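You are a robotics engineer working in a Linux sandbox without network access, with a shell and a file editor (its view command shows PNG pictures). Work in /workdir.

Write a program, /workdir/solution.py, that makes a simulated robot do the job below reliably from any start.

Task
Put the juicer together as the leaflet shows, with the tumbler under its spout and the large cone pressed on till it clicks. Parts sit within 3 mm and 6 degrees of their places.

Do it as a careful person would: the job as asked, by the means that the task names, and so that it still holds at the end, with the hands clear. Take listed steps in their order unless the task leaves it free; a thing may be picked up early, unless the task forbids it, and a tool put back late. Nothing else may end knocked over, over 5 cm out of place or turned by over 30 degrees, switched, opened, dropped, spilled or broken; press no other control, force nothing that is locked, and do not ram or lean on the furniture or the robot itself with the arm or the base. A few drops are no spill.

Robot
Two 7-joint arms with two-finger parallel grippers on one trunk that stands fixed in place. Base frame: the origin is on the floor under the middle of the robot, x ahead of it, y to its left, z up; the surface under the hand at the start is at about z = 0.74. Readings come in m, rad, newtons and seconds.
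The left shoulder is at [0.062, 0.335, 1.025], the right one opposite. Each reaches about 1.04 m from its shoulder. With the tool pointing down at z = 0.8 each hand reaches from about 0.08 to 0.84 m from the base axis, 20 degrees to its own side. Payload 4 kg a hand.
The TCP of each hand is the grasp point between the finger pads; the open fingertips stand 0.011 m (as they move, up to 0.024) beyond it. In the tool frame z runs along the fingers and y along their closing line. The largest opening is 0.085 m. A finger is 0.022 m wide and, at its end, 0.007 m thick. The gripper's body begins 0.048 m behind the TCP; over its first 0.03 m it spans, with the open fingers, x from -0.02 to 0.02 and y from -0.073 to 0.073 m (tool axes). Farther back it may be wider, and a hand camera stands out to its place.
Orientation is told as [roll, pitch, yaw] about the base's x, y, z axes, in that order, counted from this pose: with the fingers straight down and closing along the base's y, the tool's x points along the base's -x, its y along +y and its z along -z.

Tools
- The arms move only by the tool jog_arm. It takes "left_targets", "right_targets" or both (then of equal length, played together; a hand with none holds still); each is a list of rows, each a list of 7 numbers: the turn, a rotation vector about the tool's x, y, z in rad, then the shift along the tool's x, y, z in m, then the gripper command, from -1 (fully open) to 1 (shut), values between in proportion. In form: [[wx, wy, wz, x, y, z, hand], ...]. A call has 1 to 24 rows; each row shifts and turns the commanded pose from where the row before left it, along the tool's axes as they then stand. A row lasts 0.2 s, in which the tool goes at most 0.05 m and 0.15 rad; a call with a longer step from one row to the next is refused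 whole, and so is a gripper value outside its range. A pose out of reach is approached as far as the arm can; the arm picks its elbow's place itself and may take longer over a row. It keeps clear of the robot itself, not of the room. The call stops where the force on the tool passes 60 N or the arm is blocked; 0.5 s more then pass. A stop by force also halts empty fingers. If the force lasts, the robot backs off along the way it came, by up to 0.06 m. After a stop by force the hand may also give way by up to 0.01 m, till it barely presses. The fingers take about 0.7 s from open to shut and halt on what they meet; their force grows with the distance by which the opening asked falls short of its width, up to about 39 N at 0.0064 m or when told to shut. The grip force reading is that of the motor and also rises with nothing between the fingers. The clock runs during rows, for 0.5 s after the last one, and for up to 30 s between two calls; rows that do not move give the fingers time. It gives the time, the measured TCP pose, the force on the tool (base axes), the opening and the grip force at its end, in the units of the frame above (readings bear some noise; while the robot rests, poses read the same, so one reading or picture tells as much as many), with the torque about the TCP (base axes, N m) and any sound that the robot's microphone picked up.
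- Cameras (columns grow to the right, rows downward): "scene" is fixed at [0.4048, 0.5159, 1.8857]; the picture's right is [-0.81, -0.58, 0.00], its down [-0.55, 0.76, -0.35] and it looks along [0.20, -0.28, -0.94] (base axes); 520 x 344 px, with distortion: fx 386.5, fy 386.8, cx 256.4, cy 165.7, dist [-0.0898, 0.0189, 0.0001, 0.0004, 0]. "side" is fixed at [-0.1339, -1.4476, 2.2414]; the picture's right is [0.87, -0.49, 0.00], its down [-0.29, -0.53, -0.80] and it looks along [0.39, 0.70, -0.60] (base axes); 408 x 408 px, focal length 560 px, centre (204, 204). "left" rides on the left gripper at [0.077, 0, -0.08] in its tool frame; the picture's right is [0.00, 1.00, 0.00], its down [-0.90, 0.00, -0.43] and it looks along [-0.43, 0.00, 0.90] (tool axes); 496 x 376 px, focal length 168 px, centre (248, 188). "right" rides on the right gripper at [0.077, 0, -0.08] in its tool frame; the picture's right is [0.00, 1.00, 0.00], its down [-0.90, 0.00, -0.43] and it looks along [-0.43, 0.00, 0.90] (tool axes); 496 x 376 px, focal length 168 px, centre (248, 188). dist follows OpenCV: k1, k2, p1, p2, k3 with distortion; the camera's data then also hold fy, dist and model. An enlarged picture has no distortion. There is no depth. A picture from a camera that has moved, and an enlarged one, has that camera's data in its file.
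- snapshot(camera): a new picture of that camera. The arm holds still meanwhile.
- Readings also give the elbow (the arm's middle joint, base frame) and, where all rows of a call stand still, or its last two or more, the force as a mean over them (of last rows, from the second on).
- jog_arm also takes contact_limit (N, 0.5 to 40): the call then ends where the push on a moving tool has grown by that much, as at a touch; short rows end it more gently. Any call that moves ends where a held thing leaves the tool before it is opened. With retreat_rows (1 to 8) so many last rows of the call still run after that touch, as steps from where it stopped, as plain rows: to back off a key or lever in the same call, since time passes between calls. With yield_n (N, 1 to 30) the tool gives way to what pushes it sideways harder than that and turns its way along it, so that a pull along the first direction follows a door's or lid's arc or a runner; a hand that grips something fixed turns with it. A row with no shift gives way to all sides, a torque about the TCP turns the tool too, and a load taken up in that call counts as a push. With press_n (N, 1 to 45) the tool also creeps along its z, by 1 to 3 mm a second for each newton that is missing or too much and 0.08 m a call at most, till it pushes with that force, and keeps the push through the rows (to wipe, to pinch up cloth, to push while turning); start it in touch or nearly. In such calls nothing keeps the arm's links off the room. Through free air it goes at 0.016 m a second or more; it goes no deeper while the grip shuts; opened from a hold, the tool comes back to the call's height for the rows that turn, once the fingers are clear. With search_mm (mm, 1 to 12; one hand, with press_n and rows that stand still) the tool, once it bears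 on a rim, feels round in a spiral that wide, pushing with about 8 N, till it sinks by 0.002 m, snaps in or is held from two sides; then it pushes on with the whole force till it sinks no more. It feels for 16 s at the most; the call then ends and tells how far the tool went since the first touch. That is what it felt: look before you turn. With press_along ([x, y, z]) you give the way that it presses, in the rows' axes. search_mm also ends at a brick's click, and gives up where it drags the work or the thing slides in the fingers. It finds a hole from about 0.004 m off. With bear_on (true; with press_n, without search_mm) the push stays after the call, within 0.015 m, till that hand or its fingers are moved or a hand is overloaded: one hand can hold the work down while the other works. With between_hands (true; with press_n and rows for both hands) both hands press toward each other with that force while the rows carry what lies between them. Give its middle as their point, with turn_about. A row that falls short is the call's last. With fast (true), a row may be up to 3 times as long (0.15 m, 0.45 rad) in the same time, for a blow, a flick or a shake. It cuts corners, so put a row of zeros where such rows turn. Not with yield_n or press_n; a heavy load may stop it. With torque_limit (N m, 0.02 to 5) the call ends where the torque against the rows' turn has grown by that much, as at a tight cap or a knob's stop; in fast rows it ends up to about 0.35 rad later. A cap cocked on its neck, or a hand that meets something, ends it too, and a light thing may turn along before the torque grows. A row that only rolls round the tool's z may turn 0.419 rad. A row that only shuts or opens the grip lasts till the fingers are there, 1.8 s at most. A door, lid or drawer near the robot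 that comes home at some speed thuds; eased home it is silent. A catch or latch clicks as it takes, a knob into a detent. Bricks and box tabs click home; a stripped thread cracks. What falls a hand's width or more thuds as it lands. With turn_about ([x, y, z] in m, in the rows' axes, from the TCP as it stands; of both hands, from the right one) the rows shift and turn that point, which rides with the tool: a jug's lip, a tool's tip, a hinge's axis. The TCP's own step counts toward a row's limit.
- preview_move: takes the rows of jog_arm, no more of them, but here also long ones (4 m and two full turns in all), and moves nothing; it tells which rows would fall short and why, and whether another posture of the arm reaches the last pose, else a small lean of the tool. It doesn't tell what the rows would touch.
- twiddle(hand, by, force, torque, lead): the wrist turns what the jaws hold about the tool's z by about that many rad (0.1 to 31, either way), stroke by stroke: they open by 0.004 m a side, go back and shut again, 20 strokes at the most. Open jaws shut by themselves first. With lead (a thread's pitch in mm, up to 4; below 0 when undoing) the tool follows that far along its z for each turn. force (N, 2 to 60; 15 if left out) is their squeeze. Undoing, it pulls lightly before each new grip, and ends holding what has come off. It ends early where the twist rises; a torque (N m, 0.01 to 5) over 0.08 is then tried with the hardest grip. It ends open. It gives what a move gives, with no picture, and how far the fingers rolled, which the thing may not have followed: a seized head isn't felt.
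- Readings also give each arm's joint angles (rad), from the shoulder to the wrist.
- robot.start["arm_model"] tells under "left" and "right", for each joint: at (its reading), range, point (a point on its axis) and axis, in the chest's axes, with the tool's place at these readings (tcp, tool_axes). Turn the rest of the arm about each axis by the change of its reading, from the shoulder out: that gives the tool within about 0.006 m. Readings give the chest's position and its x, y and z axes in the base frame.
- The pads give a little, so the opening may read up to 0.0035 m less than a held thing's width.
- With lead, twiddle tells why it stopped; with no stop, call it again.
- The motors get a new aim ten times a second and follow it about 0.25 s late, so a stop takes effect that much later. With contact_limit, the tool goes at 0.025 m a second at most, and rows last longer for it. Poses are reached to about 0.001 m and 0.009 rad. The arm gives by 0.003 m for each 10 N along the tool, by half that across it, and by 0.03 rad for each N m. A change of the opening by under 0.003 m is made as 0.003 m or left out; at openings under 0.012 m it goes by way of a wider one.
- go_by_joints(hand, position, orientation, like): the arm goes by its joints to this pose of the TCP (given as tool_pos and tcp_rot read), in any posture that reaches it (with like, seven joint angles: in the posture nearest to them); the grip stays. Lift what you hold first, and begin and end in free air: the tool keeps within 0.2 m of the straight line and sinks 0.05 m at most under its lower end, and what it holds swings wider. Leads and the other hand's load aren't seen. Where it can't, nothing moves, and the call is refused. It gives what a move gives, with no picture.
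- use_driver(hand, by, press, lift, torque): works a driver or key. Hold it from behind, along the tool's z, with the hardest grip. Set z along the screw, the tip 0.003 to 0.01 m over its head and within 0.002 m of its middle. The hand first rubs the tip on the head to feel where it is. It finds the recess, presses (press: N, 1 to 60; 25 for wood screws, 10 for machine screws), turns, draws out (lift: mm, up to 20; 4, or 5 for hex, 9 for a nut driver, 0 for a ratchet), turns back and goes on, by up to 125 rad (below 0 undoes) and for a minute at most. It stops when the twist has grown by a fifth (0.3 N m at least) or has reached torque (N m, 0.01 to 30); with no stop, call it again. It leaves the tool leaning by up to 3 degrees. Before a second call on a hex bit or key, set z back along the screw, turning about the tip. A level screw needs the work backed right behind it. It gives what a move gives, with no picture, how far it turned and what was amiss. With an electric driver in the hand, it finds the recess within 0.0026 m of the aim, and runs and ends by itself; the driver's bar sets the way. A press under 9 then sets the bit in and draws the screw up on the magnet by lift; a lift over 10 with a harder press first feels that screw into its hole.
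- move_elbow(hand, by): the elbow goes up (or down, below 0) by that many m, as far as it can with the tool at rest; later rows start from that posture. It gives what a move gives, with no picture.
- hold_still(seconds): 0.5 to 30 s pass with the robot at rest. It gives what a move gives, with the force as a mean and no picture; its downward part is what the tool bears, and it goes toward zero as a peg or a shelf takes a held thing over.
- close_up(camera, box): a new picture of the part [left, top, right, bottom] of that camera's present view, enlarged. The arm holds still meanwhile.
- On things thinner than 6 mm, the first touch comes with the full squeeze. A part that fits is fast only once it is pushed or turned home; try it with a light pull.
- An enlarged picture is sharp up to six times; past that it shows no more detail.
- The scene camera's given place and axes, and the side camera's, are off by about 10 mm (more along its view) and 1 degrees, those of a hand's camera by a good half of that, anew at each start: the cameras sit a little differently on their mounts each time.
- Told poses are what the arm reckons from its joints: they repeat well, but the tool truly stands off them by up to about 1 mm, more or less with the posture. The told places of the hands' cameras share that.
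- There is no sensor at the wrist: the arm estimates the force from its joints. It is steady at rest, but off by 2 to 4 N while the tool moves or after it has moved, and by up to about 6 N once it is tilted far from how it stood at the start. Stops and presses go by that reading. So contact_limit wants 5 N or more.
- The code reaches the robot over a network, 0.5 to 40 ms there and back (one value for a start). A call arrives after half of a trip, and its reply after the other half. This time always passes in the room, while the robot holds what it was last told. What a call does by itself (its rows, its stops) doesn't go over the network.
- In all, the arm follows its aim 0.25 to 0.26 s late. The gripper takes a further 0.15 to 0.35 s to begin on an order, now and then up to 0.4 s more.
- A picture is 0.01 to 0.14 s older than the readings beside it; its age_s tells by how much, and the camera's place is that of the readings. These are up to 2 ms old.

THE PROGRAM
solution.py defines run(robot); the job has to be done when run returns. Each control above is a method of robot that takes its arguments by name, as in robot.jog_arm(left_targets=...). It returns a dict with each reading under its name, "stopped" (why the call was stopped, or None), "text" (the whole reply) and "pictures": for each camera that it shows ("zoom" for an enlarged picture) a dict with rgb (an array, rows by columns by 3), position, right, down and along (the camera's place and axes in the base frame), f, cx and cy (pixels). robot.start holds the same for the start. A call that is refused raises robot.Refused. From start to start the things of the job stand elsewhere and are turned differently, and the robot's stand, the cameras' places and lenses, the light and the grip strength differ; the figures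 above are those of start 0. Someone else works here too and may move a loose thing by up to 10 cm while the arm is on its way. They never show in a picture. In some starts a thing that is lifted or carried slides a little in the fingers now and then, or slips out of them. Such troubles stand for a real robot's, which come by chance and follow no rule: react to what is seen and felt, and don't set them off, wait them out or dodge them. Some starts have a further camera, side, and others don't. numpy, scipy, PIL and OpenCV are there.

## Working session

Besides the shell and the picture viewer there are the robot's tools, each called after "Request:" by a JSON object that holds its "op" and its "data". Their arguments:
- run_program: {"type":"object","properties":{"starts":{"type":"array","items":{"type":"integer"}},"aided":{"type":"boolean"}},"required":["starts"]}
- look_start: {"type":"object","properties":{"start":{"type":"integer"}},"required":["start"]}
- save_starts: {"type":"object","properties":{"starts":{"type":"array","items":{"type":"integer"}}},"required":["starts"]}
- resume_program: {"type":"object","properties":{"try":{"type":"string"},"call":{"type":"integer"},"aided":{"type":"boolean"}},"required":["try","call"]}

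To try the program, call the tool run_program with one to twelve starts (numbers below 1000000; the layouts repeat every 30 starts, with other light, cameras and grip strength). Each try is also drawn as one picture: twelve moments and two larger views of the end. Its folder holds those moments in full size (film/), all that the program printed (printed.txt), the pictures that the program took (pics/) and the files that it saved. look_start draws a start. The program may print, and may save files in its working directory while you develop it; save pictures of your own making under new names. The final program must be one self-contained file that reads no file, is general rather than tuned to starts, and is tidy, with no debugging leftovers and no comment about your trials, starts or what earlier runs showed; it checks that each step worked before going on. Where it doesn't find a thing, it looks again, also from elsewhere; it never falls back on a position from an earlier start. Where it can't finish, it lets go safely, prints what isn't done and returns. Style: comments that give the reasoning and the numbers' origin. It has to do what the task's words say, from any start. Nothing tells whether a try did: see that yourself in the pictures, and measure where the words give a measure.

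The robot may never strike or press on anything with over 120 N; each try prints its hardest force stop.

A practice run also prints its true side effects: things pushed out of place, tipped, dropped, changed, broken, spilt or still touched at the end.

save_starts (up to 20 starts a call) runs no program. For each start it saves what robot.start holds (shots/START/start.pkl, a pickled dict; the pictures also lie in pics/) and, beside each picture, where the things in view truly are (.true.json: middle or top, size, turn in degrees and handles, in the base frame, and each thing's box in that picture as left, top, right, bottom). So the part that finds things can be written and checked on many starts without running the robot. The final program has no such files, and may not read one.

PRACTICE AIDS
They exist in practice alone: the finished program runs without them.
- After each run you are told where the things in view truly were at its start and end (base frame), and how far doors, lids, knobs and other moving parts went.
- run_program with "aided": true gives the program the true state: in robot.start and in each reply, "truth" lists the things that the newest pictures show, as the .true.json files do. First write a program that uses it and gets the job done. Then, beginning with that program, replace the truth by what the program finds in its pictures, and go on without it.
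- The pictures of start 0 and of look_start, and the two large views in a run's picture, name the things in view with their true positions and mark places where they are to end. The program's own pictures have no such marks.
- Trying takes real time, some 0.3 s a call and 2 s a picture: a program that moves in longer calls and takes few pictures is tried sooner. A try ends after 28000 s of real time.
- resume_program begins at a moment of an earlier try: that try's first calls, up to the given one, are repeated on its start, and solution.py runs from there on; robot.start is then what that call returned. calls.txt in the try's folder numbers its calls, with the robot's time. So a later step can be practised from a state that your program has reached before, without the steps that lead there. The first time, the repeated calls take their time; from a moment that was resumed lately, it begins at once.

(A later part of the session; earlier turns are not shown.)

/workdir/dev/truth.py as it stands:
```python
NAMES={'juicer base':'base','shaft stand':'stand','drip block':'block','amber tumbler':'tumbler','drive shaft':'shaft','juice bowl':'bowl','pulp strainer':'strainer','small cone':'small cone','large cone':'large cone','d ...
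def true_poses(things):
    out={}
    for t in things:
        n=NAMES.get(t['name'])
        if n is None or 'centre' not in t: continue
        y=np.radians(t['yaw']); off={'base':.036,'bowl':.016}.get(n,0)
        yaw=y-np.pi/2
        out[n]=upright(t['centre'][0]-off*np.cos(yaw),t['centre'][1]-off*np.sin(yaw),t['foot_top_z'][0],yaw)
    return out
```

```bash
cd /workdir && cat src/s3_arm.py src/s4_plan.py
```

```text
# ---------------------------------------------------------------- the arms

MAX_OPENING = 0.085
UPPER_ARM, FOREARM, HAND = 0.4208, 0.3144, 0.3095   # from robot.start["arm_model"], to the TCP
REACH = 0.705               # shoulder to wrist, with the elbow still bent by a third of a radian each side
SIDE = {"left": 1, "right": -1}
CAMERA = frame((0.077, 0, -0.08), rot([0, -0.4444, 0]) @ rot(UP * np.pi / 2))   # on either hand, by the data sheet
FOCAL, MIDDLE = 168.5, np.array([248, 188])


def fingertip(opening):
    """How far the tips stand beyond the TCP. The fingers swing on links 0.0572 m long."""
    return 0.011 + np.sqrt(0.0572 ** 2 - (opening / 2 - 0.0052) ** 2) - 0.0433


def hand_outline(opening):
    """Points on the fingers, body, camera and wrist in the tool frame, from the data sheet and pictures."""
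    half, tip = opening / 2, fingertip(opening)
    sections = [(tip, 0.011, half + 0.007), (tip - 0.036, 0.011, half + 0.015), (tip - 0.046, 0.016, half + 0.030),
                (-0.048, 0.020, half + 0.031), (-0.074, 0.020, max(half + 0.031, 0.06)),
                (-0.080, 0.038, 0.060), (-0.150, 0.047, 0.047), (-0.360, 0.050, 0.050)]
    points = []
    for a, b in zip(sections, sections[1:]):
        for z, x, y in np.linspace(a, b, int((a[0] - b[0]) / (0.007 if a[0] > -0.07 else 0.025)) + 1, endpoint=False):
            points += [(i * x, j * y, z) for i in (-1, 0, 1) for j in (-1, 1)]
            points += [(i * x, j * (half if z > -0.048 else y / 3), z) for i in (-1, 1) for j in (-1, 1)]
    points += [(x, y, z) for x in (0.06, 0.095) for y in (-0.03, 0, 0.03) for z in (-0.068, -0.11)]
    points += [(0.085, y, z) for y in (-0.05, 0, 0.05) for z in (-0.15, -0.2)]
    return np.array(points)


def shoulder(side):
    return np.array([0.06, 0.335 * SIDE[side], 1.025])


def posture(side, poses):
    """For tool poses: shoulder-wrist distance, wrist bend and last joint's roll with the elbow up, wrist's x."""
    wrist = poses[..., :3, 3] - HAND * poses[..., :3, 2]
    line = wrist - shoulder(side)
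    span = np.linalg.norm(line, axis=-1, keepdims=True)
    along = line / span
    over = UP - along * along[..., 2:]
    over /= np.linalg.norm(over, axis=-1, keepdims=True)
    length = np.clip(span, 0.2, 0.72)
    cosine = (UPPER_ARM ** 2 + length ** 2 - FOREARM ** 2) / (2 * UPPER_ARM * length)
    forearm = (along * length - UPPER_ARM * (cosine * along + np.sqrt(1 - cosine ** 2) * over)) / FOREARM
    x, y, z = np.moveaxis(np.einsum("...i,...ij->...j", forearm, poses[..., :3, :3]), -1, 0)
    return span[..., 0], np.arccos(np.clip(z, -1, 1)), np.arctan2(y, x), wrist[..., 0]


def strain(side, poses):
    """Zero where the arm is at ease, growing toward its limits, infinite beyond them.

    The wrist bends by 2.04 rad and rolls by 3.05 rad at most; the arm places its elbow itself, hence the margins.
    """
    span, bend, roll, wrist_x = posture(side, poses)
    excess = np.maximum(0, [(span - 0.65) / (REACH - 0.65), (0.38 - span) / 0.08, (bend - 1.7) / 0.25,
                            (0.6 - bend) / 0.3, (np.abs(roll) - 2.2) / 0.5, (0.3 - wrist_x) / 0.1])
    return np.where(excess.max(0) > 1, np.inf, (excess ** 2).sum(0))


def within_reach(side, pose):
    """The pose, drawn level toward the shoulder as far as its height demands."""
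    line = pose[:3, 3] - HAND * pose[:3, 2] - shoulder(side)
    level = np.hypot(*line[:2])
    excess = level - np.sqrt(max(REACH ** 2 - line[2] ** 2, 0.04))
    return pose if excess <= 0 else shifted(pose, [*(-excess * line[:2] / level), 0])


class Arm:
    def __init__(self, robot, side):
        self.robot, self.side = robot, side
        self.opening = MAX_OPENING      # as ordered
        self.load = None                # the part in the fingers
        self.hold = None                # its pose in the tool frame
        self.mount = CAMERA             # the camera's pose in the tool frame
        self.sounds = []
        # At home the hand is turned so that its last joint is mid-range.
        self.home = frame((0.48, 0.5 * SIDE[side], 1.08), tool_axes(np.pi + 0.37 * SIDE[side], 0))
        self.read(robot.start)
        self.aim = self.pose            # rows count from the commanded pose

    def read(self, reply):
        roll, pitch, yaw = reply[self.side + "_tcp_rot"]
        self.pose = frame(reply[self.side + "_tool_pos"], rot(UP * yaw) @ rot([0, pitch, 0]) @ rot([roll, 0, 0]) @ DOWNWARD)
        self.gap = reply[self.side + "_finger_gap"]
        self.force = np.array(reply[self.side + "_wrist_force"])
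        self.joints = reply[self.side + "_joint angles"]
        self.sounds.append(str(reply.get("heard")))
        self.reply = reply

    def picture(self, box):
        return self.robot.close_up(camera=self.side, box=[int(edge) for edge in box])["pictures"]["zoom"]

    def look(self, point=None, radius=None):
        """A view of the ball round the point, or of all that the camera sees."""
        centre = half = MIDDLE
        if point is not None:
            local = apply(inv(self.pose @ self.mount), point)
            half = MIDDLE * np.clip(FOCAL * radius / local[2] / MIDDLE[1], 1 / 6, 1)
            centre = np.clip(MIDDLE + FOCAL * local[:2] / local[2], half, 2 * MIDDLE - half)
        return View(self.picture([*(centre - half), *(centre + half)]), self.pose, self.mount, self.gap)

    def follow(self, poses, **options):
        """One row to each pose. Returns why the motion was stopped, or None."""
        for first in range(0, len(poses), 24):
            rows, before = [], self.pose
            for pose in poses[first:first + 24]:
                step = inv(self.aim) @ pose
                rows.append([*rotvec(step[:3, :3]).tolist(), *step[:3, 3].tolist(), float(1 - 2 * self.opening / MAX_OPENING)])
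                self.aim = pose
            self.read(self.robot.jog_arm(**{self.side + "_targets": rows}, **options))
            just_now = "left the tool" in str(self.reply["stopped"])
            if self.load and (just_now or self.gap < 0.5 * self.load.width):
                self.load.pose, self.load.lost = (self.pose if just_now else before) @ self.hold, True
                self.aim, self.load = self.pose, None
                raise Trouble("it slipped out of the fingers")
            short = apart(self.aim, self.pose) > 0.012 or angle_between(self.aim, self.pose) > 0.08
            if self.reply["stopped"] or short or "press_n" in options:
                self.aim = self.pose
                return self.reply["stopped"] or ("it fell short" if short else None)
        return None

    def line(self, goal, step=0.02, **options):
        count = int(max(apart(self.aim, goal) / step, angle_between(self.aim, goal) / 0.1)) + 1
        down = frame(axes=DOWNWARD)
        return self.follow([pose @ down for pose in blend(self.aim @ down, goal @ down, count)], **options)

    def settle(self, goal, tolerance=0.0005):
        """Take out the millimetre or so by which the tool stays off its commanded pose."""
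        for _ in range(3):
            if apart(self.pose, goal) < tolerance and angle_between(self.pose, goal) < 10 * tolerance:
                break
            self.aim = self.pose
            self.line(goal)
        self.aim = goal

    def unwind(self):
        """Up, and home by the joints, into a posture with the elbow up and every joint mid-range."""
        rise = self.home[2, 3] - self.pose[2, 3]
        if rise > 0.07 and self.line(within_reach(self.side, raised(self.pose, rise))):
            raise Trouble(f"the {self.side} arm does not come up")
        with suppress(self.robot.Refused):
            self.read(self.robot.go_by_joints(hand=self.side, position=self.home[:3, 3].tolist(),
                                              orientation=[0, 0, float(yaw_of(self.home[:3, :3] @ DOWNWARD))],
                                              like=[-0.37, 0.4, 0, 1.3, 0, 1.45, 0]))
            self.aim = self.pose

    def grip(self, opening):
        self.opening = opening
        self.follow([self.aim])

    def outline(self):
        points = hand_outline(max(self.opening, self.gap))
        return points if self.load is None else np.concatenate([points, apply(self.hold, self.load.hull())])

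    def sweep(self, goal):
        """Poses on the straight way to the goal, turning the way round that the last joint allows."""
        pivot = frame(axes=DOWNWARD)
        if self.load and tilt_of(self.aim @ self.hold) < TOPPLED:
            pivot = self.hold       # so that an upright load stays upright
        a, b = self.aim @ pivot, goal @ pivot
        short = wrap(yaw_of(b) - yaw_of(a))
        best = None
        for turn in (short, short - np.copysign(2 * np.pi, short)):
            count = int(max(apart(a, b) / 0.015, abs(turn) / 0.07, (tilt_of(a) + tilt_of(b)) / 0.07)) + 1
            poses = [self.aim] + [pose @ inv(pivot) for pose in blend(a, b, count, turn)]
            roll = np.unwrap(posture(self.side, np.array(poses))[2])
            actual = -SIDE[self.side] * self.joints[6]
            end = abs(roll[-1] - roll[0] + actual + wrap(roll[0] - actual))
            if best is None or end < best[0]:
                best = end, poses
        return best[1]

    def travel(self, goal, solids, margin=0.02):
        """Go to the goal as low as the things in between allow, so that a load that slips has little to fall."""
        outline, poses = self.outline(), self.sweep(goal)
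        places = np.array([pose[:3, 3] for pose in poses])
        distance = np.linalg.norm(places[:, None, :2] - places[None, :, :2], axis=2)
        heights = places[:, 2] if self.load is None else np.full(len(poses), min(places[[0, -1], 2]))
        path = poses
        for _ in range(3):
            needed = np.array([pose[2, 3] + rise_to_clear(apply(pose, outline), solids, margin) for pose in path])
            needed[[0, -1]] = np.maximum(needed[[0, -1]], places[[0, -1], 2])
            heights = np.maximum(heights, (needed[None, :] - 2 * distance).max(1))     # climb two in one at most
            path = [within_reach(self.side, raised(pose, z - pose[2, 3])) for pose, z in zip(poses, heights)]
        stopped = self.follow(spaced([self.aim] + path + [goal], 0.04 if self.load is None else 0.02))
        if not stopped:
            self.settle(goal, 0.003)
        if stopped or apart(self.pose, goal) > 0.006:
            raise Trouble(f"the {self.side} arm did not arrive: {stopped or 'out of reach'}")


def spaced(poses, step):
    """The path resampled into rows of at most `step` m and 0.12 rad, starting and ending gently."""
    moves = [inv(a) @ b for a, b in zip(poses, poses[1:])]
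    turns = [rotvec(move[:3, :3]) for move in moves]
    marks = np.cumsum([0] + [max(np.linalg.norm(move[:3, 3]) / step, np.linalg.norm(turn) / 0.12, 1e-6)
                             for move, turn in zip(moves, turns)])
    pace = np.ones(int(marks[-1]) + 2)
    pace[[0, -1]] = 0.5
    rows = []
    for mark in np.cumsum(pace) / pace.sum() * marks[-1]:
        i = min(np.searchsorted(marks, mark), len(moves)) - 1
        share = (mark - marks[i]) / (marks[i + 1] - marks[i])
        rows.append(poses[i] @ frame(moves[i][:3, 3] * share, rot(turns[i] * share)))
    return rows



# ---------------------------------------------------------------- choosing hand, grip and lean

SLACK = 0.007       # by which the fingers open to let go
HOVER = 0.015       # of a part over what it goes on to, before it is lowered
MAX_LEAN = 1.15     # any flatter, and the wrist would be on the table
PAD = 0.009         # from the fingertip back to the point of the pad that bears on a part


def grasp_frame(part, yaw, lean, side):
    """The tool in the part's frame."""
    axes = tool_axes(yaw, lean)
    height = part.tips + 0.011 * abs(np.sin(lean)) + PAD * np.cos(lean)
    return frame(UP * max(height, part.tips + PAD) - axes @ [0, side * part.offset, fingertip(part.width) - PAD], axes)


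def grasps_for(part, pose):
    """All grips on the part as it lies. The hand may lean against its axis by as much more as it is tilted."""
    tilt, count = tilt_of(pose), part.faces or 24
    yaws = np.arange(count) * 2 * np.pi / count
    if tilt > TOPPLED:      # its x axis is level then, and the fingers have to close nearly along it
        yaws = np.radians([side + turn for side in (-90, 90) for turn in ((0,) if part.faces else range(-30, 31, 10))])
    leans = [lean for lean in np.radians(np.arange(-180, 181, 5)) if abs(lean) < MAX_LEAN + tilt]
    tools = pose @ np.array([grasp_frame(part, yaw, lean, side) for yaw in yaws for lean in leans
                             for side in ((-1, 1) if part.offset else (0,))])
    # The fingertips must stay above what the part rests on, and still cover it.
    corners = [(x, side * (part.opening / 2 + 0.007), fingertip(part.width), 1) for x in (-0.011, 0.011) for side in (-1, 1)]
    rises = np.maximum(0, SHAPES[part.name].lowest(pose) - (tools[:, 2] @ np.transpose(corners)).min(1))
    return np.array([inv(pose) @ raised(tool, rise) for tool, rise in zip(tools, rises) if rise < PAD])


def backed(pose, distance):
    return pose @ frame((0, 0, -distance))


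def standoff(part):
    """How far the hand stands back from its grip to be clear of the part."""
    return part.height - part.tips + 0.035


@dataclass
class Plan:
    cost: float
    side: str
    grasp: np.ndarray       # the tool in the part's frame
    goal: np.ndarray        # the part where it is set down
    seat: np.ndarray = None     # the same in the base's frame, if it is on the juicer


def room(part, grasp, pose, solids, opening):
    """Least clearance of the hand, at its grip on the part and on its way there along the fingers."""
    own = solids_of([Part("", part.solids[1:], pose=np.eye(4))])
    outline = hand_outline(opening)
    points = np.concatenate([apply(backed(grasp, back), outline) for back in (0, 0.02, 0.05)])
    body = apply(pose @ grasp, outline[outline[:, 2] < -0.04])
    return min(clearance(apply(pose, points), solids), clearance(points, own) + 0.008, body[:, 2].min() - TABLE - 0.01)


def awkwardness(side, poses):
    """Strain of the arm, plus a price for leaning, which is higher with the camera underneath."""
    lean = np.arccos(np.clip(-poses[..., 2, 2], -1, 1))
    return strain(side, poses) + np.where(lean < MAX_LEAN, 2 * lean ** 2, np.inf) + 0.15 * np.maximum(0, -poses[..., 2, 0])


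def plan_move(part, start, goals, solids, entry=0.0, loose_turn=0.0, failed=()):
    """The easiest way to take the part from `start` to one of the `goals` in one grip, or None.

    With the fingers upright the arms reach neither the top of the juicer nor the far parts, so the hand may
    lean. `loose_turn` keeps room for a turn at the goal that is only known once the part is in the hand.
    Grips close to the tool poses in `failed` cost extra.
    """
    grasps, goals, sides = grasps_for(part, start), np.array(goals), list(SIDE)
    taken, set_down = start @ grasps, goals[:, None] @ grasps
    costs = []
    for side in sides:
        cost = awkwardness(side, taken) + strain(side, raised(taken, 0.03)) + awkwardness(side, set_down)
        for turn in {-loose_turn, loose_turn}:
            cost += strain(side, raised((goals @ spin(turn))[:, None] @ grasps, entry + HOVER)) / (1 + (turn != 0))
        for tool in failed:
            cost += 0.5 * (np.linalg.norm(taken - tool, axis=(1, 2)) < 0.7)
        costs.append(cost + 0.1 * np.abs(posture(side, taken)[2] - posture(side, set_down)[2]))
    costs = np.array(costs)
    best, room_at_start = None, {}
    for index in np.argsort(costs, axis=None):
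        i, j, k = np.unravel_index(index, costs.shape)
        if costs[i, j, k] >= (best.cost if best else np.inf):
            break
        if k not in room_at_start:
            room_at_start[k] = room(part, grasps[k], start, solids, part.opening)
        if room_at_start[k] < 0.002:
            continue
        rooms = np.array([room_at_start[k], room(part, grasps[k], goals[j], solids, part.width + SLACK)])
        cost = costs[i, j, k] + 2 * (np.maximum(0, 1 - rooms / 0.014) ** 2).sum()
        if rooms.min() > 0.002 and (best is None or cost < best.cost):
            best = Plan(cost, sides[i], grasps[k], goals[j])
    return best


def seats(part, base):
    """All poses in which the part sits on the juicer."""
    count = part.fits or 24
    return [base.pose @ upright(part.seat[0], 0, part.seat[1], 2 * np.pi * i / count) for i in range(count)]


def easiest(arm, poses, solids, margin=0.015):
    """Of the given tool poses, the clear one that strains the arm least; None if there is none."""
    poses, outline = np.array(poses), arm.outline()
    costs = strain(arm.side, poses) + 0.05 * np.abs(posture(arm.side, poses)[2]) + 0.002 * np.arange(len(poses))
    for i in np.argsort(costs):
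        if np.isfinite(costs[i]) and rise_to_clear(apply(poses[i], outline), solids, margin) <= 0:
            return poses[i]
    return None


def viewpoints(target, direction, distance):
    """Tool poses whose camera looks at the target along the direction, rolled every way about it."""
    direction = np.asarray(direction, float) / np.linalg.norm(direction)
    axes = rot(np.cross(-UP, direction) / max(np.hypot(*direction[:2]), 1e-9) * np.arccos(-direction[2])) @ DOWNWARD
    return [frame(target - distance * direction, axes) @ spin(roll) @ inv(CAMERA) for roll in np.arange(24) * np.pi / 12]
```

```bash
cd /workdir && cat src/s5_job.py
```

```text
# ---------------------------------------------------------------- knowing where things are

SURE = 0.45         # support from which a fit is believed; a wrong place stays under 0.3
CLEAR = 0.72        # support from which one picture is enough
BY_SIZE = ("base", "cover", "bowl", "strainer", "tumbler", "large cone", "small cone", "stand", "block")
FLOORS = {"base": 0.105, "bowl": 0.109, "strainer": 0.134}     # of the juicer's top, with that part on
STAND_FLOOR = 0.004
AREA = (0.36, 0.60, 0)      # half the size of the worktop that is searched


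class Workplace:
    """The parts as last seen, and the arms that look at them."""

    def __init__(self, robot):
        self.arms = {side: Arm(robot, side) for side in SIDE}
        self.parts = make_parts()
        self.base, self.stand = self.parts["base"], self.parts["stand"]
        self.seen_by = None     # the arm whose camera measured the juicer last

    def group(self, part):
        """The parts that move as one with this one."""
        return [other for other in self.parts.values() if other is part or (other.placed and part is self.base)]

    def body(self, part):
        return [(SHAPES[other.name], inv(part.pose) @ other.pose) for other in self.group(part)]

    def others(self, part):
        return [other for other in self.parts.values() if not other.lost and other not in self.group(part)]

    def shapes(self, part):
        return [(SHAPES[other.name], other.pose) for other in self.others(part)]

    def solids(self, without=None):
        return solids_of(part for part in self.parts.values() if part is not without)

    def update(self, part, pose):
        for other in self.group(part):
            if other is not part:
                other.pose = pose @ inv(part.pose) @ other.pose
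        part.pose = pose

    def on_juicer(self, part):
        x, y, _ = apply(inv(self.base.pose), part.middle)
        return -0.08 < x < 0.15 and abs(y) < 0.08 and SHAPES[part.name].lowest(part.pose) > TABLE + 0.01

    def park(self, arm):
        """Out to the arm's own side, where it is in nobody's way."""
        if apart(arm.pose, arm.home) > 0.01:
            with suppress(Trouble):
                arm.travel(arm.home, self.solids(), 0.03)
            if apart(arm.pose, arm.home) > 0.01 or arm.joints[1] < 0.1 or abs(arm.joints[2]) > 0.9:
                arm.unwind()

    def go(self, arm, goal, margin=0.025):
        for other in self.arms.values():
            # The wrist flips over where a way passes through its straight position.
            if other is not arm or (not arm.load and posture(arm.side, np.array(arm.sweep(goal)))[1].min() < 0.5):
                self.park(other)
        arm.travel(goal, self.solids(arm.load), margin)

    def survey_poses(self, arm, x=0.56):
        """A row of poses from the arm's side to the middle, high over the tallest thing, looking down."""
        side = SIDE[arm.side]
        return [frame((x, y * side + 0.03, 1.08), tool_axes(-side * np.pi / 2, 0.2)) for y in (0.45, 0.25, 0.05)]

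    def calibrate(self, arm):
        """Find how the camera sits on its mount from where it sees the open fingers, against several backgrounds."""
        views = []
        for x in (0.56, 0.5):
            for pose in self.survey_poses(arm, x):
                self.go(arm, pose)
                views.append(View(arm.picture([110, 170, 386, 376]), np.eye(4), CAMERA))
            error, share = locate(views, [(FINGERS, np.eye(4))], np.eye(4), [0.02] * 3 + [0.03] * 3,
                                  pivot=frame((0, 0, -0.02)), size=0.03)
            if share > SURE:
                arm.mount = inv(error) @ CAMERA
                return
        raise Trouble(f"the {arm.side} camera does not show its fingers")

    def survey(self, arm, x=0.56):
        views = []
        for pose in self.survey_poses(arm, x)[::-1]:
            self.go(arm, pose)
            views.append(arm.look())
        return views

    def take_stock(self):
        """A first, rough place for every part. The big ones come first, since they hide the small."""
        views = []
        for arm in self.arms.values():
            arm.unwind()
        for arm in self.arms.values():
            self.calibrate(arm)
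            views += self.survey(arm)
        for part in map(self.parts.get, BY_SIZE):
            part.lost = not self.pick_out(part, views, WORKTOP, AREA)
        if not self.stand.lost:
            self.parts["shaft"].pose, self.parts["shaft"].lost = self.in_stand(), False

    def in_stand(self):
        """Where the shaft is kept. It is too thin to be picked out from afar."""
        return raised(self.stand.pose, STAND_FLOOR)

    def pick_out(self, part, views, centre, spans, tilts=(), least=0.2):
        """Move the part's pose to the likeliest in a region, upright or at one of the tilts, if one is likely enough."""
        taken = solids_of(self.others(part)) * [1, 1, 0, 1, 1]

        def allowed(pose):
            return spans[2] or gaps(apply(pose, [UP * part.height / 2]), taken)[0].min(initial=1) > 0.3 * part.radius

        poses = rests(part, [0], 12 if part.faces else 1)[:6] + rests(part, tilts)
        pose, score = scan(views, part, poses, centre, spans, self.shapes(part), allowed)
        if score > least:
            self.update(part, pose)
        return score > least

    def glance(self, arm):
        """Follow loose parts that someone has moved, so that the hands do not run into them."""
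        view = arm.look()
        for part in map(self.parts.get, BY_SIZE):
            if not part.lost and part.pose[2, 3] < TABLE + 0.001 and self.group(part) == [part] and part is not arm.load:
                agreed, in_sight = agreement([view], self.body(part), part.pose, self.shapes(part), grid([0.004, 0.004, 0], 0.002))
                if in_sight.max() > 20 and agreed.max() < 0.25 * in_sight.max():
                    self.pick_out(part, [view], part.pose[:3, 3], (0.12, 0.12, 0), least=SURE)

    def viewpoints(self, target, distance, arms, shapes=()):
        """Arms and tool poses that show the target past the shapes: from as high up as can be, then from other sides."""
        used = []
        for slant in (0, 0.25, 0.5, 0.75):
            for heading in np.radians([0, 50, -50, 100, -100, 150, -150] if slant else [0]):
                direction = rot(UP * heading) @ [np.sin(slant), 0, -np.cos(slant)]
                eye = target - distance * direction
                if (any(direction @ other > np.cos(0.45) for other in used)
                        or any(shape.hides(apply(inv(pose), [target]), apply(inv(pose), eye))[0] for shape, pose in shapes)):
                    continue
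                for arm in arms:
                    pose = easiest(arm, viewpoints(target, direction, distance), self.solids(), 0.03)
                    if pose is not None and strain(arm.side, pose) < 0.7:
                        used.append(direction)
                        arms = sorted(arms, key=lambda other: other is not arm)
                        yield arm, pose
                        break

    def fit(self, views, part, stages, pivot=None):
        """Fit the part with ever more freedom. A freer fit is taken only if it is clearly better."""
        best, best_share = part.pose, -1
        for spans in stages:
            start = best if best_share > SURE else part.pose
            pose, share = locate(views, self.body(part), start, spans, self.shapes(part),
                                 frame(apply(start, UP * part.height / 2)) if pivot is None else pivot, max(part.radius, 0.04))
            if share > best_share + 0.08:
                best, best_share = pose, share
            if best_share > 0.85:
                break
        return best, best_share

    def measure(self, arm, part, reach):
        """Correct the part's place by an enlarged picture from where the arm is. False if it does not show there."""
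        pose, share = self.fit([arm.look(part.middle, part.extent + reach)], part, [[reach, reach, 0, 0, 0, 0]])
        if share > SURE:
            self.update(part, pose)
        return share > SURE

    def sight_juicer(self, arm):
        """Correct the juicer's place if enough of it shows past the hand and its load. False if it is gone."""
        view = arm.look(apply(self.base.pose, [0.03, 0, 0.1]), 0.11)
        if agreement([view], self.body(self.base), self.base.pose, self.shapes(self.base))[1, 0] < 60:
            return True
        pose, share = self.fit([view], self.base, [[0.004, 0.004, 0, 0, 0, 0.01], [0.012, 0.012, 0, 0, 0, 0.1]])
        if share > SURE:
            self.update(self.base, pose)
        return share > 0.3

    def confirm(self, part, arms):
        """Look closely at the part's supposed place. If in doubt, look from more sides and allow any height and tilt."""
        shape, views, share = SHAPES[part.name], [], 0.0
        level = tilt_of(part.pose) < 0.01
        turn = 0.15 if part is self.base or not level else np.pi / part.repeats if part.repeats else 0.0
        stages = [[0.012, 0.012, 0, 0, 0, turn]]
        for arm, pose in self.viewpoints(part.middle, 0.13 + part.height / 2 + part.extent / 2, arms, self.shapes(part)):
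            self.go(arm, pose)
            if not views and self.on_juicer(part):
                self.seen_by = arm if self.sight_juicer(arm) else None
            views.append(arm.look(part.middle, part.extent + 0.012))
            if len(views) == 2 and part is not self.base:
                stages.append([0.008, 0.008, 0.01, 0.15, 0.15, min(turn, 0.1)])
            found, share = self.fit(views, part, stages)
            if part.name == "bowl":
                share = min(share, 0.15 + support(views, [(Shape(**SPOUT), np.eye(4))], found, [(shape, found)])[0])
            if len(views) == 3 or (share > CLEAR and (level or len(views) == 2)):
                break
        if share > SURE:
            self.update(part, settled(part, found))
            self.seen_by = arm if part is self.base else self.seen_by
        part.lost = share <= SURE
        return share > SURE

    def look_round(self, centre, radius, arms):
        """Views of all that is within the radius of a point, from three sides."""
        views = []
        for arm, pose in islice(self.viewpoints(centre, 0.15 + radius, arms), 3):
            self.go(arm, pose)
            views.append(arm.look(centre, radius))
        return views

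    def searches(self, part, arms):
        """Ways to find a missing part, the likeliest first. Each yields whether it has a new pose to offer."""
        propped = range(15, 121, 15) if part.topples else range(10, 41, 10)
        if part.pose is not None:
            centre, was_up = np.array([*part.middle[:2], TABLE]), part.middle[2] > TABLE + FLOORS["base"]
            views = self.look_round(centre, 0.2, arms)
            if part is self.base:
                self.update(part, self.fit(views, part, [[0.11, 0.11, 0, 0, 0, 0.4]])[0])
                yield True
            yield self.pick_out(part, views, centre, (0.2, 0.2, 0), part.topples)
            if was_up:
                top = self.base.pose[:3, 3] + UP * (0.024 + max(z for name, z in FLOORS.items() if self.parts[name].placed))
                yield self.pick_out(part, self.look_round(top, 0.11, arms), top, (0.04, 0.04, 0.024), propped)
            if part is not self.base:
                yield self.pick_out(part, views, centre + UP * 0.008, (0.12, 0.12, 0.008), propped)
        for x in (0.5, 0.6):
            views = [view for arm in self.arms.values() for view in self.survey(arm, x)]
            yield self.pick_out(part, views, WORKTOP, AREA, part.topples)

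    def examine(self, part, arm=None):
        """Make sure of the part's pose, with that arm's camera if it can. If the part is gone, search for it."""
        if part.name == "shaft" and (part.pose is None or np.isclose(part.pose[2, 3], TABLE + STAND_FLOOR)):
            self.examine(self.stand)
            part.pose, part.lost = self.in_stand(), False
        place = frame(WORKTOP) if part.pose is None else part.pose
        arms = sorted(self.arms.values(), key=lambda other: (other is not arm, apart(other.pose, place)))
        if not part.lost and self.confirm(part, arms):
            return
        last_seen = part.pose
        if not any(found and self.confirm(part, arms) for found in self.searches(part, arms)):
            self.update(part, last_seen)
            raise Trouble(f"the {part.name} is not to be found")


def settled(part, pose):
    """A fitted pose, made exact where the part plainly stands or lies on the table."""
    middle, tilt, axes = apply(pose, UP * part.height / 2), tilt_of(pose), pose[:3, :3]
    on_table = SHAPES[part.name].lowest(pose) < TABLE + 0.0025
    if on_table and tilt < 0.06:
        axes = rot(UP * yaw_of(pose))
    elif TOPPLED < tilt < np.pi - TOPPLED:
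        axes = rot(UP * np.arctan2(pose[0, 2], -pose[1, 2])) @ rot([tilt, 0, 0])
    pose = frame(middle, axes) @ frame(-UP * part.height / 2)
    return raised(pose, TABLE - SHAPES[part.name].lowest(pose)) if on_table else pose
```

```bash
cd /workdir && cat src/s6_job.py; cat build.sh; cat dev/hooks.py
```

```text
# ---------------------------------------------------------------- the job

STEPS = ("block", "tumbler", "shaft", "bowl", "strainer", "small cone", "large cone", "cover")
DOWN = 0.004        # height left over its seat at which a part counts as down

# Turns to try, in degrees, when a keyed part does not go down. The small cone's socket is hidden under it.
TURNS = {"block": (0, 3, -3), "shaft": (0, 15, -15, 30), "bowl": (0, 2.5, -2.5), "small cone": (0, 12, 24, -12, -24)}


class Job(Workplace):

    def misfit(self, part):
        """How far the part is from its seat, as a share of the 3 mm and 6 degrees allowed."""
        local = inv(self.base.pose) @ part.pose
        turn = abs(wrap(yaw_of(local), 2 * np.pi / part.fits)) if part.name in ("block", "bowl") else 0.0
        return max(np.hypot(local[0, 3] - part.seat[0], local[1, 3]) / 0.003, abs(local[2, 3] - part.seat[1]) / 0.006,
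                   max(turn, tilt_of(local)) / np.radians(6))

    def way_in(self, part):
        """Shifts from the seat that the part passes on its way in. Once the spout is there, the tumbler goes under it."""
        if part.name == "tumbler" and self.parts["bowl"].placed:
            front = 0.04 * self.base.pose[:3, 0]
            return [front + UP * HOVER, front + UP * 0.0035, UP * 0.0035]
        return [UP * (part.entry + HOVER)]

    def resting_places(self, part):
        """Lists of poses in which the part may be left, one for each bare spot: upright and near ones first."""
        spots = np.array([0.54, 0.05, TABLE]) + grid([0.16, 0.40, 0], 0.04)
        room = gaps(spots, self.solids(part) * [1, 1, 0, 1, 1])[0].min(1) - part.extent
        cost = np.linalg.norm(spots - part.pose[:3, 3], axis=1) - 3 * np.minimum(room, 0.07)
        spots = [spots[i] for i in np.argsort(cost) if room[i] > 0.02]
        for tilt in (0, *part.topples[:1]):
            for spot in [self.in_stand()[:3, 3]] if part.name == "shaft" and not tilt else spots[:45:3]:
                yield [shifted(rest, spot) for rest in rests(part, [tilt], 12)]

    def workable(self, base_pose, margin):
        """Whether a hand will reach each part and its seat, with the juicer there and built up that far."""
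        scene = {**self.parts, "base": replace(self.base, pose=base_pose)}
        for name in STEPS:
            part = scene.pop(name)
            solids, goals = solids_of(scene.values()), seats(part, scene["base"])
            juicer = np.linalg.norm(solids[:, :2] - base_pose[:2, 3], axis=1, keepdims=True) < 0.01
            if not part.lost and not plan_move(part, part.pose, [part.pose], solids + juicer * [0, 0, 0, margin, margin]):
                return False
            if not plan_move(part, goals[0], goals[:1], solids, part.entry):
                return False
            scene[name] = replace(part, pose=goals[0])
        return True

    def plan_room(self, failed):
        """The least shift of the base that leaves the hands good room; None if there is none."""
        solids, hull = self.solids(self.base), apply(self.base.pose, self.base.hull())
        for shift in sorted(grid([0.12, 0.12, 0], 0.015), key=np.linalg.norm):
            goal = shifted(self.base.pose, shift)
            if all(clearance(hull + share * shift, solids) > 0.005 for share in (0.5, 1)) and self.workable(goal, 0.02):
                return plan_move(self.base, self.base.pose, [goal], solids, failed=failed)
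        return None

    def plan_to_seat(self, part, start, failed=()):
        loose_turn = np.radians(min(TURNS.get(part.name, [0])))
        plan = plan_move(part, start, seats(part, self.base), self.solids(part), part.entry, loose_turn, failed)
        return plan and replace(plan, seat=inv(self.base.pose) @ plan.goal)

    def plan_relay(self, part, failed):
        """A move to a place on the table from which the part can be taken to its seat, or at least stood up."""
        solids = self.solids(part)

        def way_on(pose):
            plan = self.plan_to_seat(part, pose)
            if not plan and tilt_of(pose) > TOPPLED and part.name != "shaft":
                plan = plan_move(part, pose, [upright(*pose[:2, 3], TABLE, k * np.pi / 6) for k in range(12)], solids)
            return plan.cost if plan else np.inf

        for goals in self.resting_places(part):
            if plan_move(part, part.pose, goals, solids):
                costs = [way_on(goal) for goal in goals]
                goals = [goal for goal, cost in zip(goals, costs) if cost < min(costs) + 1.5]
                plan = goals and plan_move(part, part.pose, goals, solids, failed=failed)
                if plan:
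                    return plan
        raise Trouble("there is no room to take it")

    def check_hold(self, arm):
        """See how the part lies in the fingers now. Between the pads it can only slide in their plane."""
        part = arm.load
        part.pose = before = arm.pose @ arm.hold
        pivot = frame(apply(arm.pose, [0, 0, fingertip(part.width) - PAD]), rot(UP * yaw_of(arm.pose[:3, :3] @ DOWNWARD)))
        stages = [[0.003, 0.001, 0, 0, 0, 0], [0.012, 0.001, 0.025, 0.04, 0.25, 0.06 * (part.fits == 1)]]
        pose, share = self.fit([arm.look(part.middle, part.extent + 0.01)], part, stages, pivot)
        if share > SURE:
            part.pose, arm.hold = pose, inv(arm.pose) @ pose
        return apart(before, part.pose) < 0.002 and angle_between(before, part.pose) < 0.03

    def take(self, arm, part, grasp):
        way_out = self.way_in(part)[::-1] if self.on_juicer(part) or part.name == "shaft" else [UP * SKIM]
        self.go(arm, backed(part.pose @ grasp, standoff(part)), 0.012)
        arm.grip(part.opening)
        # Someone may have moved the part, or its neighbours, while the hand was on its way.
        still_there = self.measure(arm, part, 0.006)
        self.glance(arm)
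        if not still_there:
            raise Trouble("it is no longer where it was")
        goal = part.pose @ grasp
        arm.line(backed(goal, 0.02))
        arm.settle(arm.aim)
        if arm.line(goal, 0.004, contact_limit=10) and apart(arm.pose, goal) > 0.003:
            raise Trouble("the fingers met something")
        if not self.measure(arm, part, 0.003):
            raise Trouble("it is not between the fingers")
        arm.grip(0.0)
        if abs(arm.gap - part.width) > 0.004:
            raise Trouble(f"the fingers closed to {arm.gap * 1000:.0f} mm on it")
        arm.load, arm.hold = part, inv(arm.pose) @ part.pose
        arm.hold[1, 3] = inv(grasp)[1, 3]      # closing centres the part between the pads
        for shift in way_out:
            arm.line(shifted(goal, shift), 0.006)
        self.check_hold(arm)

    def lower(self, arm, goal, searches=2):
        """Down till the part touches. If that is too soon, feel round for the way in. Returns the height left."""
        def height():
            return (arm.pose @ arm.hold)[2, 3] - goal[2, 3]

        arm.line(raised(goal, -0.012) @ inv(arm.hold), 0.003, contact_limit=8)
        before = np.inf
        for _ in range(searches):
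            if DOWN < height() < before - 0.0015:
                before = height()
                arm.follow([arm.aim] * 3, press_n=10, search_mm=4, press_along=(-arm.pose[2, :3]).tolist())
        return height()

    def work_in(self, arm, goal, height):
        """Lower the part into its seat from that height, at other turns if it will not go."""
        part = arm.load
        for searches in (0, 2) if part.name == "small cone" else (2,):
            for turn in np.radians(TURNS.get(part.name, [0])):
                arm.line(raised(goal @ spin(turn), height) @ inv(arm.hold), 0.006)
                arm.settle(arm.aim)
                height = self.lower(arm, goal @ spin(turn), searches)
                if height < -0.008:
                    raise Trouble("its seat is not under it")
                if height < DOWN:
                    return
                height += 0.004
                arm.line(raised(arm.pose, 0.004))       # turning in touch would drag the light base along
        raise Trouble("it does not go down")

    def release(self, arm):
        part, arm.load = arm.load, None
        part.pose = arm.pose @ arm.hold
        arm.grip(part.width + SLACK)
        arm.line(raised(arm.aim, 0.012), 0.006)
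        arm.line(backed(arm.aim, standoff(part)), 0.015)
        arm.grip(MAX_OPENING)

    def seat(self, arm, seat):
        """Bring the held part to a pose in the base's frame and let go."""
        part = arm.load
        way = self.way_in(part)
        self.go(arm, shifted(self.base.pose @ seat, way[0]) @ inv(arm.hold), HOVER)
        for _ in range(3):
            if self.check_hold(arm):
                break
            arm.line(shifted(self.base.pose @ seat, way[0]) @ inv(arm.hold), 0.006)
        if not self.sight_juicer(arm):
            raise Trouble("the juicer is no longer where it was")
        for shift in way[1:]:
            arm.line(shifted(self.base.pose @ seat, shift) @ inv(arm.hold), 0.006)
        self.work_in(arm, self.base.pose @ seat, way[-1][2])
        self.release(arm)
        part.pose = self.base.pose @ upright(part.seat[0], 0, part.seat[1], yaw_of(inv(self.base.pose) @ part.pose))
        self.glance(arm)

    def set_down(self, arm, goal):
        """Leave the held part on the table, or the shaft in its stand."""
        part = arm.load
        hover = raised(goal, 2 * HOVER if part.name == "shaft" else HOVER)
        self.go(arm, hover @ inv(arm.hold), 0.003 if part is self.base else HOVER)
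        self.check_hold(arm)
        arm.line(hover @ inv(arm.hold), 0.006)
        if self.lower(arm, goal) > 2 * DOWN:
            raise Trouble("something is in the way under it")
        self.release(arm)
        part.pose = goal

    def back_off(self, arm, part):
        """After a mishap: put the part down if it is still held, and get the empty hand clear."""
        arm.aim = arm.pose
        if arm.load:
            self.glance(arm)
            for goals in self.resting_places(part):
                tool = easiest(arm, [raised(goal, 0.04) @ inv(arm.hold) for goal in goals], self.solids(part), 0.008)
                if tool is not None and arm.load:
                    with suppress(Trouble):
                        self.set_down(arm, raised(tool @ arm.hold, -0.04))
        if arm.load:
            self.lower(arm, raised(arm.pose @ arm.hold, -0.25), 0)
            self.release(arm)
        elif arm.opening < MAX_OPENING:
            arm.grip(max(arm.opening, part.width + SLACK))
            arm.line(within_reach(arm.side, backed(arm.aim, standoff(part))), 0.015)
            arm.grip(MAX_OPENING)

    def next_move(self, part, failed):
        """What to do with the part as it was just seen; None if it is where it belongs."""
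        if part is self.base:
            return None if len(failed) > 2 or self.workable(part.pose, 0.003) else self.plan_room(failed)
        if self.misfit(part) < (0.7 if len(failed) < 3 else 1.0):
            return None
        return self.plan_to_seat(part, part.pose, failed) or self.plan_relay(part, failed)

    def move(self, part, plan):
        arm = self.arms[plan.side]
        if plan.seat is not None and self.seen_by is not arm:
            self.examine(self.base, arm)    # the two arms' reckonings differ by a millimetre or two
        self.take(arm, part, plan.grasp)
        if plan.seat is None:
            self.set_down(arm, plan.goal)
        else:
            self.seat(arm, plan.seat)

    def click(self, cone):
        """Press on the cone's tip with shut fingers, harder step by step, till it snaps home."""
        tip = apply(cone.pose, [0, 0, cone.height])
        choices = []
        for lean in np.radians(np.arange(0, 31, 5)):
            for yaw in np.arange(24) * np.pi / 12:
                axes = tool_axes(yaw, lean)
                pose = frame(tip - axes @ [-min(lean * 0.015, 0.006), 0, fingertip(0)], axes)
                choices += [(strain(side, raised(pose, 0.02)) + (lean / 0.3) ** 2, side, pose) for side in SIDE]
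        _, side, pose = min(choices, key=lambda choice: choice[0])
        arm = self.arms[side]
        self.go(arm, raised(pose, 0.04), 0.012)
        arm.grip(0.0)
        arm.line(raised(pose, 0.012))
        arm.settle(arm.aim)
        unloaded = arm.force[2]
        arm.line(raised(pose, -0.008), 0.002, contact_limit=8)
        for depth in pose[2, 3] - arm.pose[2, 3] + np.arange(1, 13) * 0.002:
            if self.snapped() or arm.force[2] - unloaded > 50:
                break
            arm.line(raised(pose, -depth))
        arm.aim = arm.pose
        arm.line(raised(pose, 0.04), 0.01)
        arm.grip(MAX_OPENING)
        if not self.snapped():
            raise Trouble("it did not click")
        cone.pose = raised(cone.pose, -0.002)

    def snapped(self):
        return any("snap" in sound for arm in self.arms.values() for sound in arm.sounds)

    def attend(self, part):
        """Look at the part and move it, until it is seen where it belongs."""
        part.placed, failed = False, []
        for arm in self.arms.values():
            arm.sounds = []
        for _ in range(10):
            try:
                if self.seen_by is None and part is not self.base:
                    self.examine(self.base)
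                self.examine(part)
                plan = self.next_move(part, failed)
                if plan is None:
                    if part.name == "large cone":
                        self.click(part)
                    part.placed = True
                    return
                failed.append(part.pose @ plan.grasp)       # if there is a next round, this grip did not do it
                self.move(part, plan)
            except Trouble as trouble:
                print(f"{part.name}: {trouble}; looking again")
                self.seen_by = None
                for arm in self.arms.values():
                    self.back_off(arm, part)
        raise Trouble(f"the {part.name} could not be put in its place")

    def run(self):
        self.take_stock()
        # The tumbler is the only part that nothing holds, so it gets another look at the end.
        for name in ("base", *STEPS, "tumbler"):
            self.attend(self.parts[name])


def run(robot):
    job = Job(robot)
    try:
        job.run()
    except (Trouble, robot.Refused) as trouble:
        print(f"Stopped: {trouble}. Not in place:", ", ".join(name for name in STEPS if not job.parts[name].placed))
    for arm in job.arms.values():
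        with suppress(Trouble):
            job.park(arm)
#!/bin/bash
cd /workdir
cat src/s[1-9]_*.py > solution.py
[ "$1" = dev ] && cat dev/truth.py dev/spy.py dev/hooks.py dev/trace.py >> solution.py
python -m py_compile solution.py && wc -l solution.py
_HOOKS='''
_wrap(Workplace,'calibrate'); _wrap(Workplace,'survey',lambda s,a,*x:a.side); _wrap(Workplace,'look_round',lambda s,c,r,*a:f'{c*1e3} {r}')
_wrap(Workplace,'pick_out',None,lambda r,s,p,v,c,sp,*a,**k:f'{p.name} {r} {_SC[0]:.2f} z{sp[2]} {_err(p)}')
_wrap(Workplace,'fit',None,lambda r,s,v,p,*a:f'{TAG[0].split("/")[-1].split(":")[0]}{len(v)} {p.name} {r[1]:.2f} {_err(p,r[0])} moved {(r[0][:3,3]-p.pose[:3,3])*1e3}')
_wrap(Workplace,'measure'); _wrap(Workplace,'sight_juicer'); _wrap(Workplace,'confirm',None,None); _wrap(Job,'check_hold'); _wrap(Workplace,'glance')
_wrap(Workplace,'examine',lambda s,p,*a:p.name)
_wrap(Job,'attend',lambda s,p,**k:'======== '+p.name+' early'*len(k))
_wrap(Job,'misfit',None,lambda r,s,p:f'{r:.2f} '+(_rel(p.name) if r<9 else ''))
_wrap(Job,'plan_relay',None,lambda r,*a:_plan(r))
_wrap(Job,'take',lambda s,a,p,g:f'{a.side} lean {_lean(g)}/{_lean(p.pose@g)}',lambda r,s,a,p,g:f'gap {a.gap*1e3:.1f}')
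_wrap(Job,'seat',lambda s,a,*x:''); _wrap(Job,'set_down',lambda s,a,*x:''); _wrap(Job,'back_off')
_wrap(Job,'work_in',lambda s,a,*x:_rel(a.load.name),lambda r,s,a,g,h:f'{((a.pose@a.hold)[:3,3]-g[:3,3])*1e3}')
_wrap(Job,'lower',None,lambda r,s,a,*g:f'{r*1e3:.1f} F {a.force} '+('searched' if 'search_mm' in LOG[-1]['kw'] else ''))
_wrap(Job,'click',lambda *a:'',lambda *a:'ok'); _wrap(Arm,'unwind',lambda s:s.side)
_scan=scan; _SC=[0]
def scan(*a):
    r=_scan(*a); _SC[0]=r[1]; return r
def _lean(g): return round(np.degrees(np.arctan2(g[2,0],-g[2,2])))
def _plan(pl): return pl and f'{pl.side} cost {pl.cost:.1f} lean {_lean(pl.grasp)} goal {pl.goal[:3,3]*1e3} tilt {np.degrees(tilt_of(pl.goal)):.0f}'
'''
```

```bash
cd /workdir && cat dev/sum.py; cat dev/calls.py; cat dev/ov.py; cat dev/env.py; cat dev/trace.py; ls runs | tail -20
```

```text
# one-line-per-event summary of a batch: sum.py 015
import sys,glob,re
for r in sorted(glob.glob(f'/workdir/runs/{sys.argv[1]}*'),key=lambda r:int(r.split('start')[1].split('_')[0])):
    L=open(r+'/trace.txt').read().splitlines(); print('##',r.split('/')[-1],L[-1].strip()[:60]); part=''; out=[]
    for l in L:
        n=l[:4].strip(); t=' '.join(l[12:].split())
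        if t.startswith('attend'): part=t.split('= ')[1]
        m=re.match(r'fit (\w+) (.*?) (-?[\d.]+) tilt ([\d.]+)/?(\d+)? (err \[(.*?)\])?',t)
        if m:
            e=[float(x) for x in m[7].split()] if m[7] else [0]
            if float(m[3])<.45 or max(map(abs,e))>2.5 or (m[5] and abs(float(m[4])-float(m[5]))>3): out.append(f'{n} {t.split(" moved")[0][4:]}')
        elif re.match(r'TROUBLE|STOP|HEARD thud|plan_relay|look_round|Traceback|set_down|stand_up',t) or (t.startswith('survey') and part): out.append(f'{n} [{part}] {t[:100]}')
        elif t.startswith('lower') and abs(float(t.split()[1]))>3 and part!='small cone': out.append(f'{n} [{part}] {t}')
        elif t.startswith('misfit') and .65<float(t.split()[1])<9: out.append(f'{n} [{part}] {t}')
        elif t.startswith('pick_out'):
            m=re.search(r'err \[(.*?)\]',t)
            if part or 'None' in t or (m and max(abs(float(x)) for x in m[1].split())>6): out.append(f'{n} {t}')
    k=int(sys.argv[2]) if len(sys.argv)>2 else 14
    print('\n'.join('   '+o for o in out[:k])+(f'\n   ... {len(out)-k} more' if len(out)>k else ''))
exec(open('dev/env.py').read())
L=load(sys.argv[1])
for e in L[int(sys.argv[2]):int(sys.argv[3])+1]:
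    kw=e['kw']; s=next((k[:-8] for k in kw if k.endswith('_targets')),kw.get('hand'))
    if not s: print(e['n'],e['call'],e['tag'][-50:]); continue
    rows=np.array(kw.get(s+'_targets',[[0]*7]))
    print(e['n'],e['t'],e['call'][:3],s[0],len(rows),'sum',rows[:,3:6].sum(0)*1e3,np.degrees(rows[:,:3].sum(0)),'pos',np.array(e[s+'_tool_pos'])*1e3,'rot',np.degrees(e[s+'_tcp_rot']),'F',np.array(e[s+'_wrist_force']),'gap',e[s+'_finger_gap'],{k:v for k,v in kw.items() if 'targ' not in k and k!='press_along'},(e['stopped'] or '')[:70],e.get('heard') or '', np.round(e[s+'_joint angles'],1) if len(sys.argv)>4 else '')
# overlay of the belief (at the time of the NEXT picture or this one) on pictures: ov.py run n1,n2,... [part]
exec(open('dev/env.py').read())
run=sys.argv[1]; L=load(run); ims=[];lab=[]
E=[L[int(n)] for n in sys.argv[2].split(',')] if sys.argv[2][0].isdigit() else shots(run,sys.argv[2])
for e in E:
    v=bview(run,e); B={n:p for n,p in e['belief'].items() if p is not None}
    names=sys.argv[3].split(',') if len(sys.argv)>3 else []
    im=draw(v,[(one(n),B[n]) for n in names if n in B],2,[(SHAPES[m],p) for m,p in B.items() if m not in names],.7,mask=bool(names))
    ims.append(cv2.resize(im,None,fx=.5,fy=.5,interpolation=cv2.INTER_AREA)); lab.append(f"{e['n']} {e['tag'][-40:]}")
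montage(ims,'v/a.png',min(len(ims),3 if len(ims)<10 else 4),1 if len(ims)<10 else .8,lab)
import sys,time,glob,re,os; sys.path[:0]=['dev','.']
for _f in ('s1_geom','s2_shapes','s2_view','s3_arm','s4_plan'): exec(compile(open(f'src/{_f}.py').read(),_f,'exec'))
exec(open('dev/truth.py').read())
from lg import load,pic,pickle,montage
np.set_printoptions(precision=1,floatmode="fixed",suppress=True,linewidth=190)
def toolpose(st,s):
    r,pt,y=st[s+'_tcp_rot']; return frame(st[s+'_tool_pos'],rot(UP*y)@rot([0,pt,0])@rot([r,0,0])@DOWNWARD)
MOUNTS=pickle.load(open('dev/mounts.pkl','rb')) if os.path.exists('dev/mounts.pkl') else {}
def mkview(run,e,mask=True,mount=None):
    s=e['kw']['camera']; p=pic(e)
    v=View(p,toolpose(e['state'],s),MOUNTS.get((run,s),CAMERA) if mount is None else mount,e['state'][s+'_finger_gap'] if mask else None)
    v.rgb=p['rgb']; v.e=e; v.run=run; v.side=s; return v
def shots(run,pat): return [e for e in load(run) if e['pics'] and e['call']!='start' and re.search(pat,e['tag'])]
def one(n): return [(SHAPES[n],np.eye(4))]
def draw(v,items,k=2,others=(),gamma=1,mask=True,crop=None):
    im=cv2.resize((255*(v.rgb/255.)**gamma).astype(np.uint8),None,fx=k,fy=k,interpolation=cv2.INTER_CUBIC)
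    if mask:
        for c in cv2.findContours(cv2.resize(v.free,None,fx=k,fy=k).round().astype(np.uint8),cv2.RETR_LIST,cv2.CHAIN_APPROX_NONE)[0]: cv2.drawContours(im,[c],0,(0,128,255),1)
    U=[]
    for body,pose in items:
        for u in v.project(v.edges(body,pose,others,400)[0]):
            U.append(u*k)
            if np.all(np.abs(u)<5000): cv2.circle(im,(int(round((u[0]+.5)*k-.5)),int(round((u[1]+.5)*k-.5))),2,(0,255,0),-1)
    if crop:
        c=(np.min(U,0)+np.max(U,0))/2; h=max(np.ptp(U,axis=0))/2*1.2
        im=cv2.warpAffine(im,np.array([[crop/2/h,0,crop/2-c[0]*crop/2/h],[0,crop/2/h,crop/2-c[1]*crop/2/h]]),(crop,crop),flags=cv2.INTER_AREA)
    return im
def dpose(a,b):
    q=inv(a)@b; return np.r_[q[:3,3]*1e3,np.degrees(rotvec(q[:3,:3]))]
RUNS=[r for r in sorted(os.path.basename(r) for r in glob.glob('runs/0*')) if r>='007' and r[:3]!='010']
def truths(e):
    T=true_poses(e.get('truth') or []); tilt={NAMES.get(t['name']):t.get('tilt',0) for t in e.get('truth') or []}
    return T,tilt
def oth(T,n): return [(SHAPES[m],p) for m,p in T.items() if m!=n]
def bview(run,e):
    return mkview(run,e,mount=e['mounts'][e['kw']['camera']])
BEST=pickle.load(open('dev/best.pkl','rb')) if os.path.exists('dev/best.pkl') else {}
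def tview(run,e): return mkview(run,e,mount=BEST.get((run,e['kw']['camera']),e.get('mounts',{}).get(e['kw']['camera'])))


# ---- development tracer
import time as _time, functools as _ft
_TR=open('trace.txt','w'); _DEPTH=[0]; _JOB=[None]; _TRUE={}; _NOW=[0.0]
np.set_printoptions(precision=1,floatmode="fixed",suppress=True,linewidth=190)
def _say(*a): print(f'{len(LOG)-1:4} {_NOW[0]:6.1f}','  '*_DEPTH[0],*a,file=_TR,flush=True)
_keep=Spy.keep
def _keep2(s,name,kw,rep):
    _keep(s,name,kw,rep); _NOW[0]=rep.get('t',_NOW[0])
    if rep.get('pictures'):
        _TRUE.clear(); _TRUE.update({NAMES.get(t['name']):t for t in rep.get('truth') or []})
        if _JOB[0]: LOG[-1]['belief']={n:p.pose for n,p in _JOB[0].parts.items()}; LOG[-1]['mounts']={s:a.mount for s,a in _JOB[0].arms.items()}
    if rep.get('heard'): _say('HEARD',rep['heard'])
    st=rep.get('stopped')
    if st and 'as much as was asked' not in st: _say('STOP',st[:110])
Spy.keep=_keep2
def _err(part,pose=None):
    pose=part.pose if pose is None else pose
    if pose is None: return 'None'
    t=_TRUE.get(part.name); s=f'tilt {np.degrees(tilt_of(pose)):.1f}'
    if not t: return s+f' at {pose[:3,3]*1e3}'
    T=true_poses([t])[part.name]; off={'base':.036,'bowl':.016}.get(part.name,0)
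    d=(apply(pose,[off,0,part.height/2])-t['centre'])*1e3
    per={'base':360,'bowl':360,'block':180,'shaft':60,'small cone':60}.get(part.name)
    return s+f"/{t['tilt']} err {d}"+(f" yaw {wrap(np.degrees(yaw_of(pose)-yaw_of(T)),per):.1f}" if per else '')
def _rel(name):
    if name not in _TRUE or 'base' not in _TRUE: return ''
    T=true_poses([_TRUE[name],_TRUE['base']]); q=inv(T['base'])@T[name]
    return f"TRUE rel {q[:3,3]*1e3} yaw {np.degrees(yaw_of(q)):.0f} tilt {_TRUE[name]['tilt']}"
def _wrap(cls,name,before=None,after=None):
    f=getattr(cls,name)
    @_ft.wraps(f)
    def g(s,*a,**k):
        if isinstance(s,Workplace): _JOB[0]=s
        old=TAG[0]; p=next((x for x in a if isinstance(x,Part)),None) or next((x.load for x in a if isinstance(x,Arm) and x.load),None)
        TAG[0]=old+'/'+name+(':'+p.name if p else '')
        if before: _say(name,before(s,*a,**k)); _DEPTH[0]+=1
        try: r=f(s,*a,**k)
        except Trouble as x:
            if not getattr(x,'told',0): _say('TROUBLE in',name,x); x.told=1
            raise
        finally: TAG[0]=old; _DEPTH[0]-=bool(before)
        if after: _say(name,after(r,s,*a,**k))
        return r
    setattr(cls,name,g)
def _plan(pl): return pl and f'{pl.side} cost {pl.cost:.1f} lean {np.degrees(np.arcsin(pl.grasp[2,0])):.0f} goal {pl.goal[:3,3]*1e3}'
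exec(_HOOKS)
_run=run
def run(robot):
    robot=Spy(robot); t=_time.time()
    try: _run(robot)
    except Exception: traceback.print_exc(); _say(traceback.format_exc())
    _say('END real',round(_time.time()-t),'cpu',round(_time.process_time()))
    dump()
014_start2
014_start4
015_start0
015_start1
015_start3
015_start5
015_start6
015_start9
016_start0
016_start1
016_start10
016_start11
016_start12
016_start13
016_start17
016_start3
016_start4
016_start7
016_start8
016_start9
```

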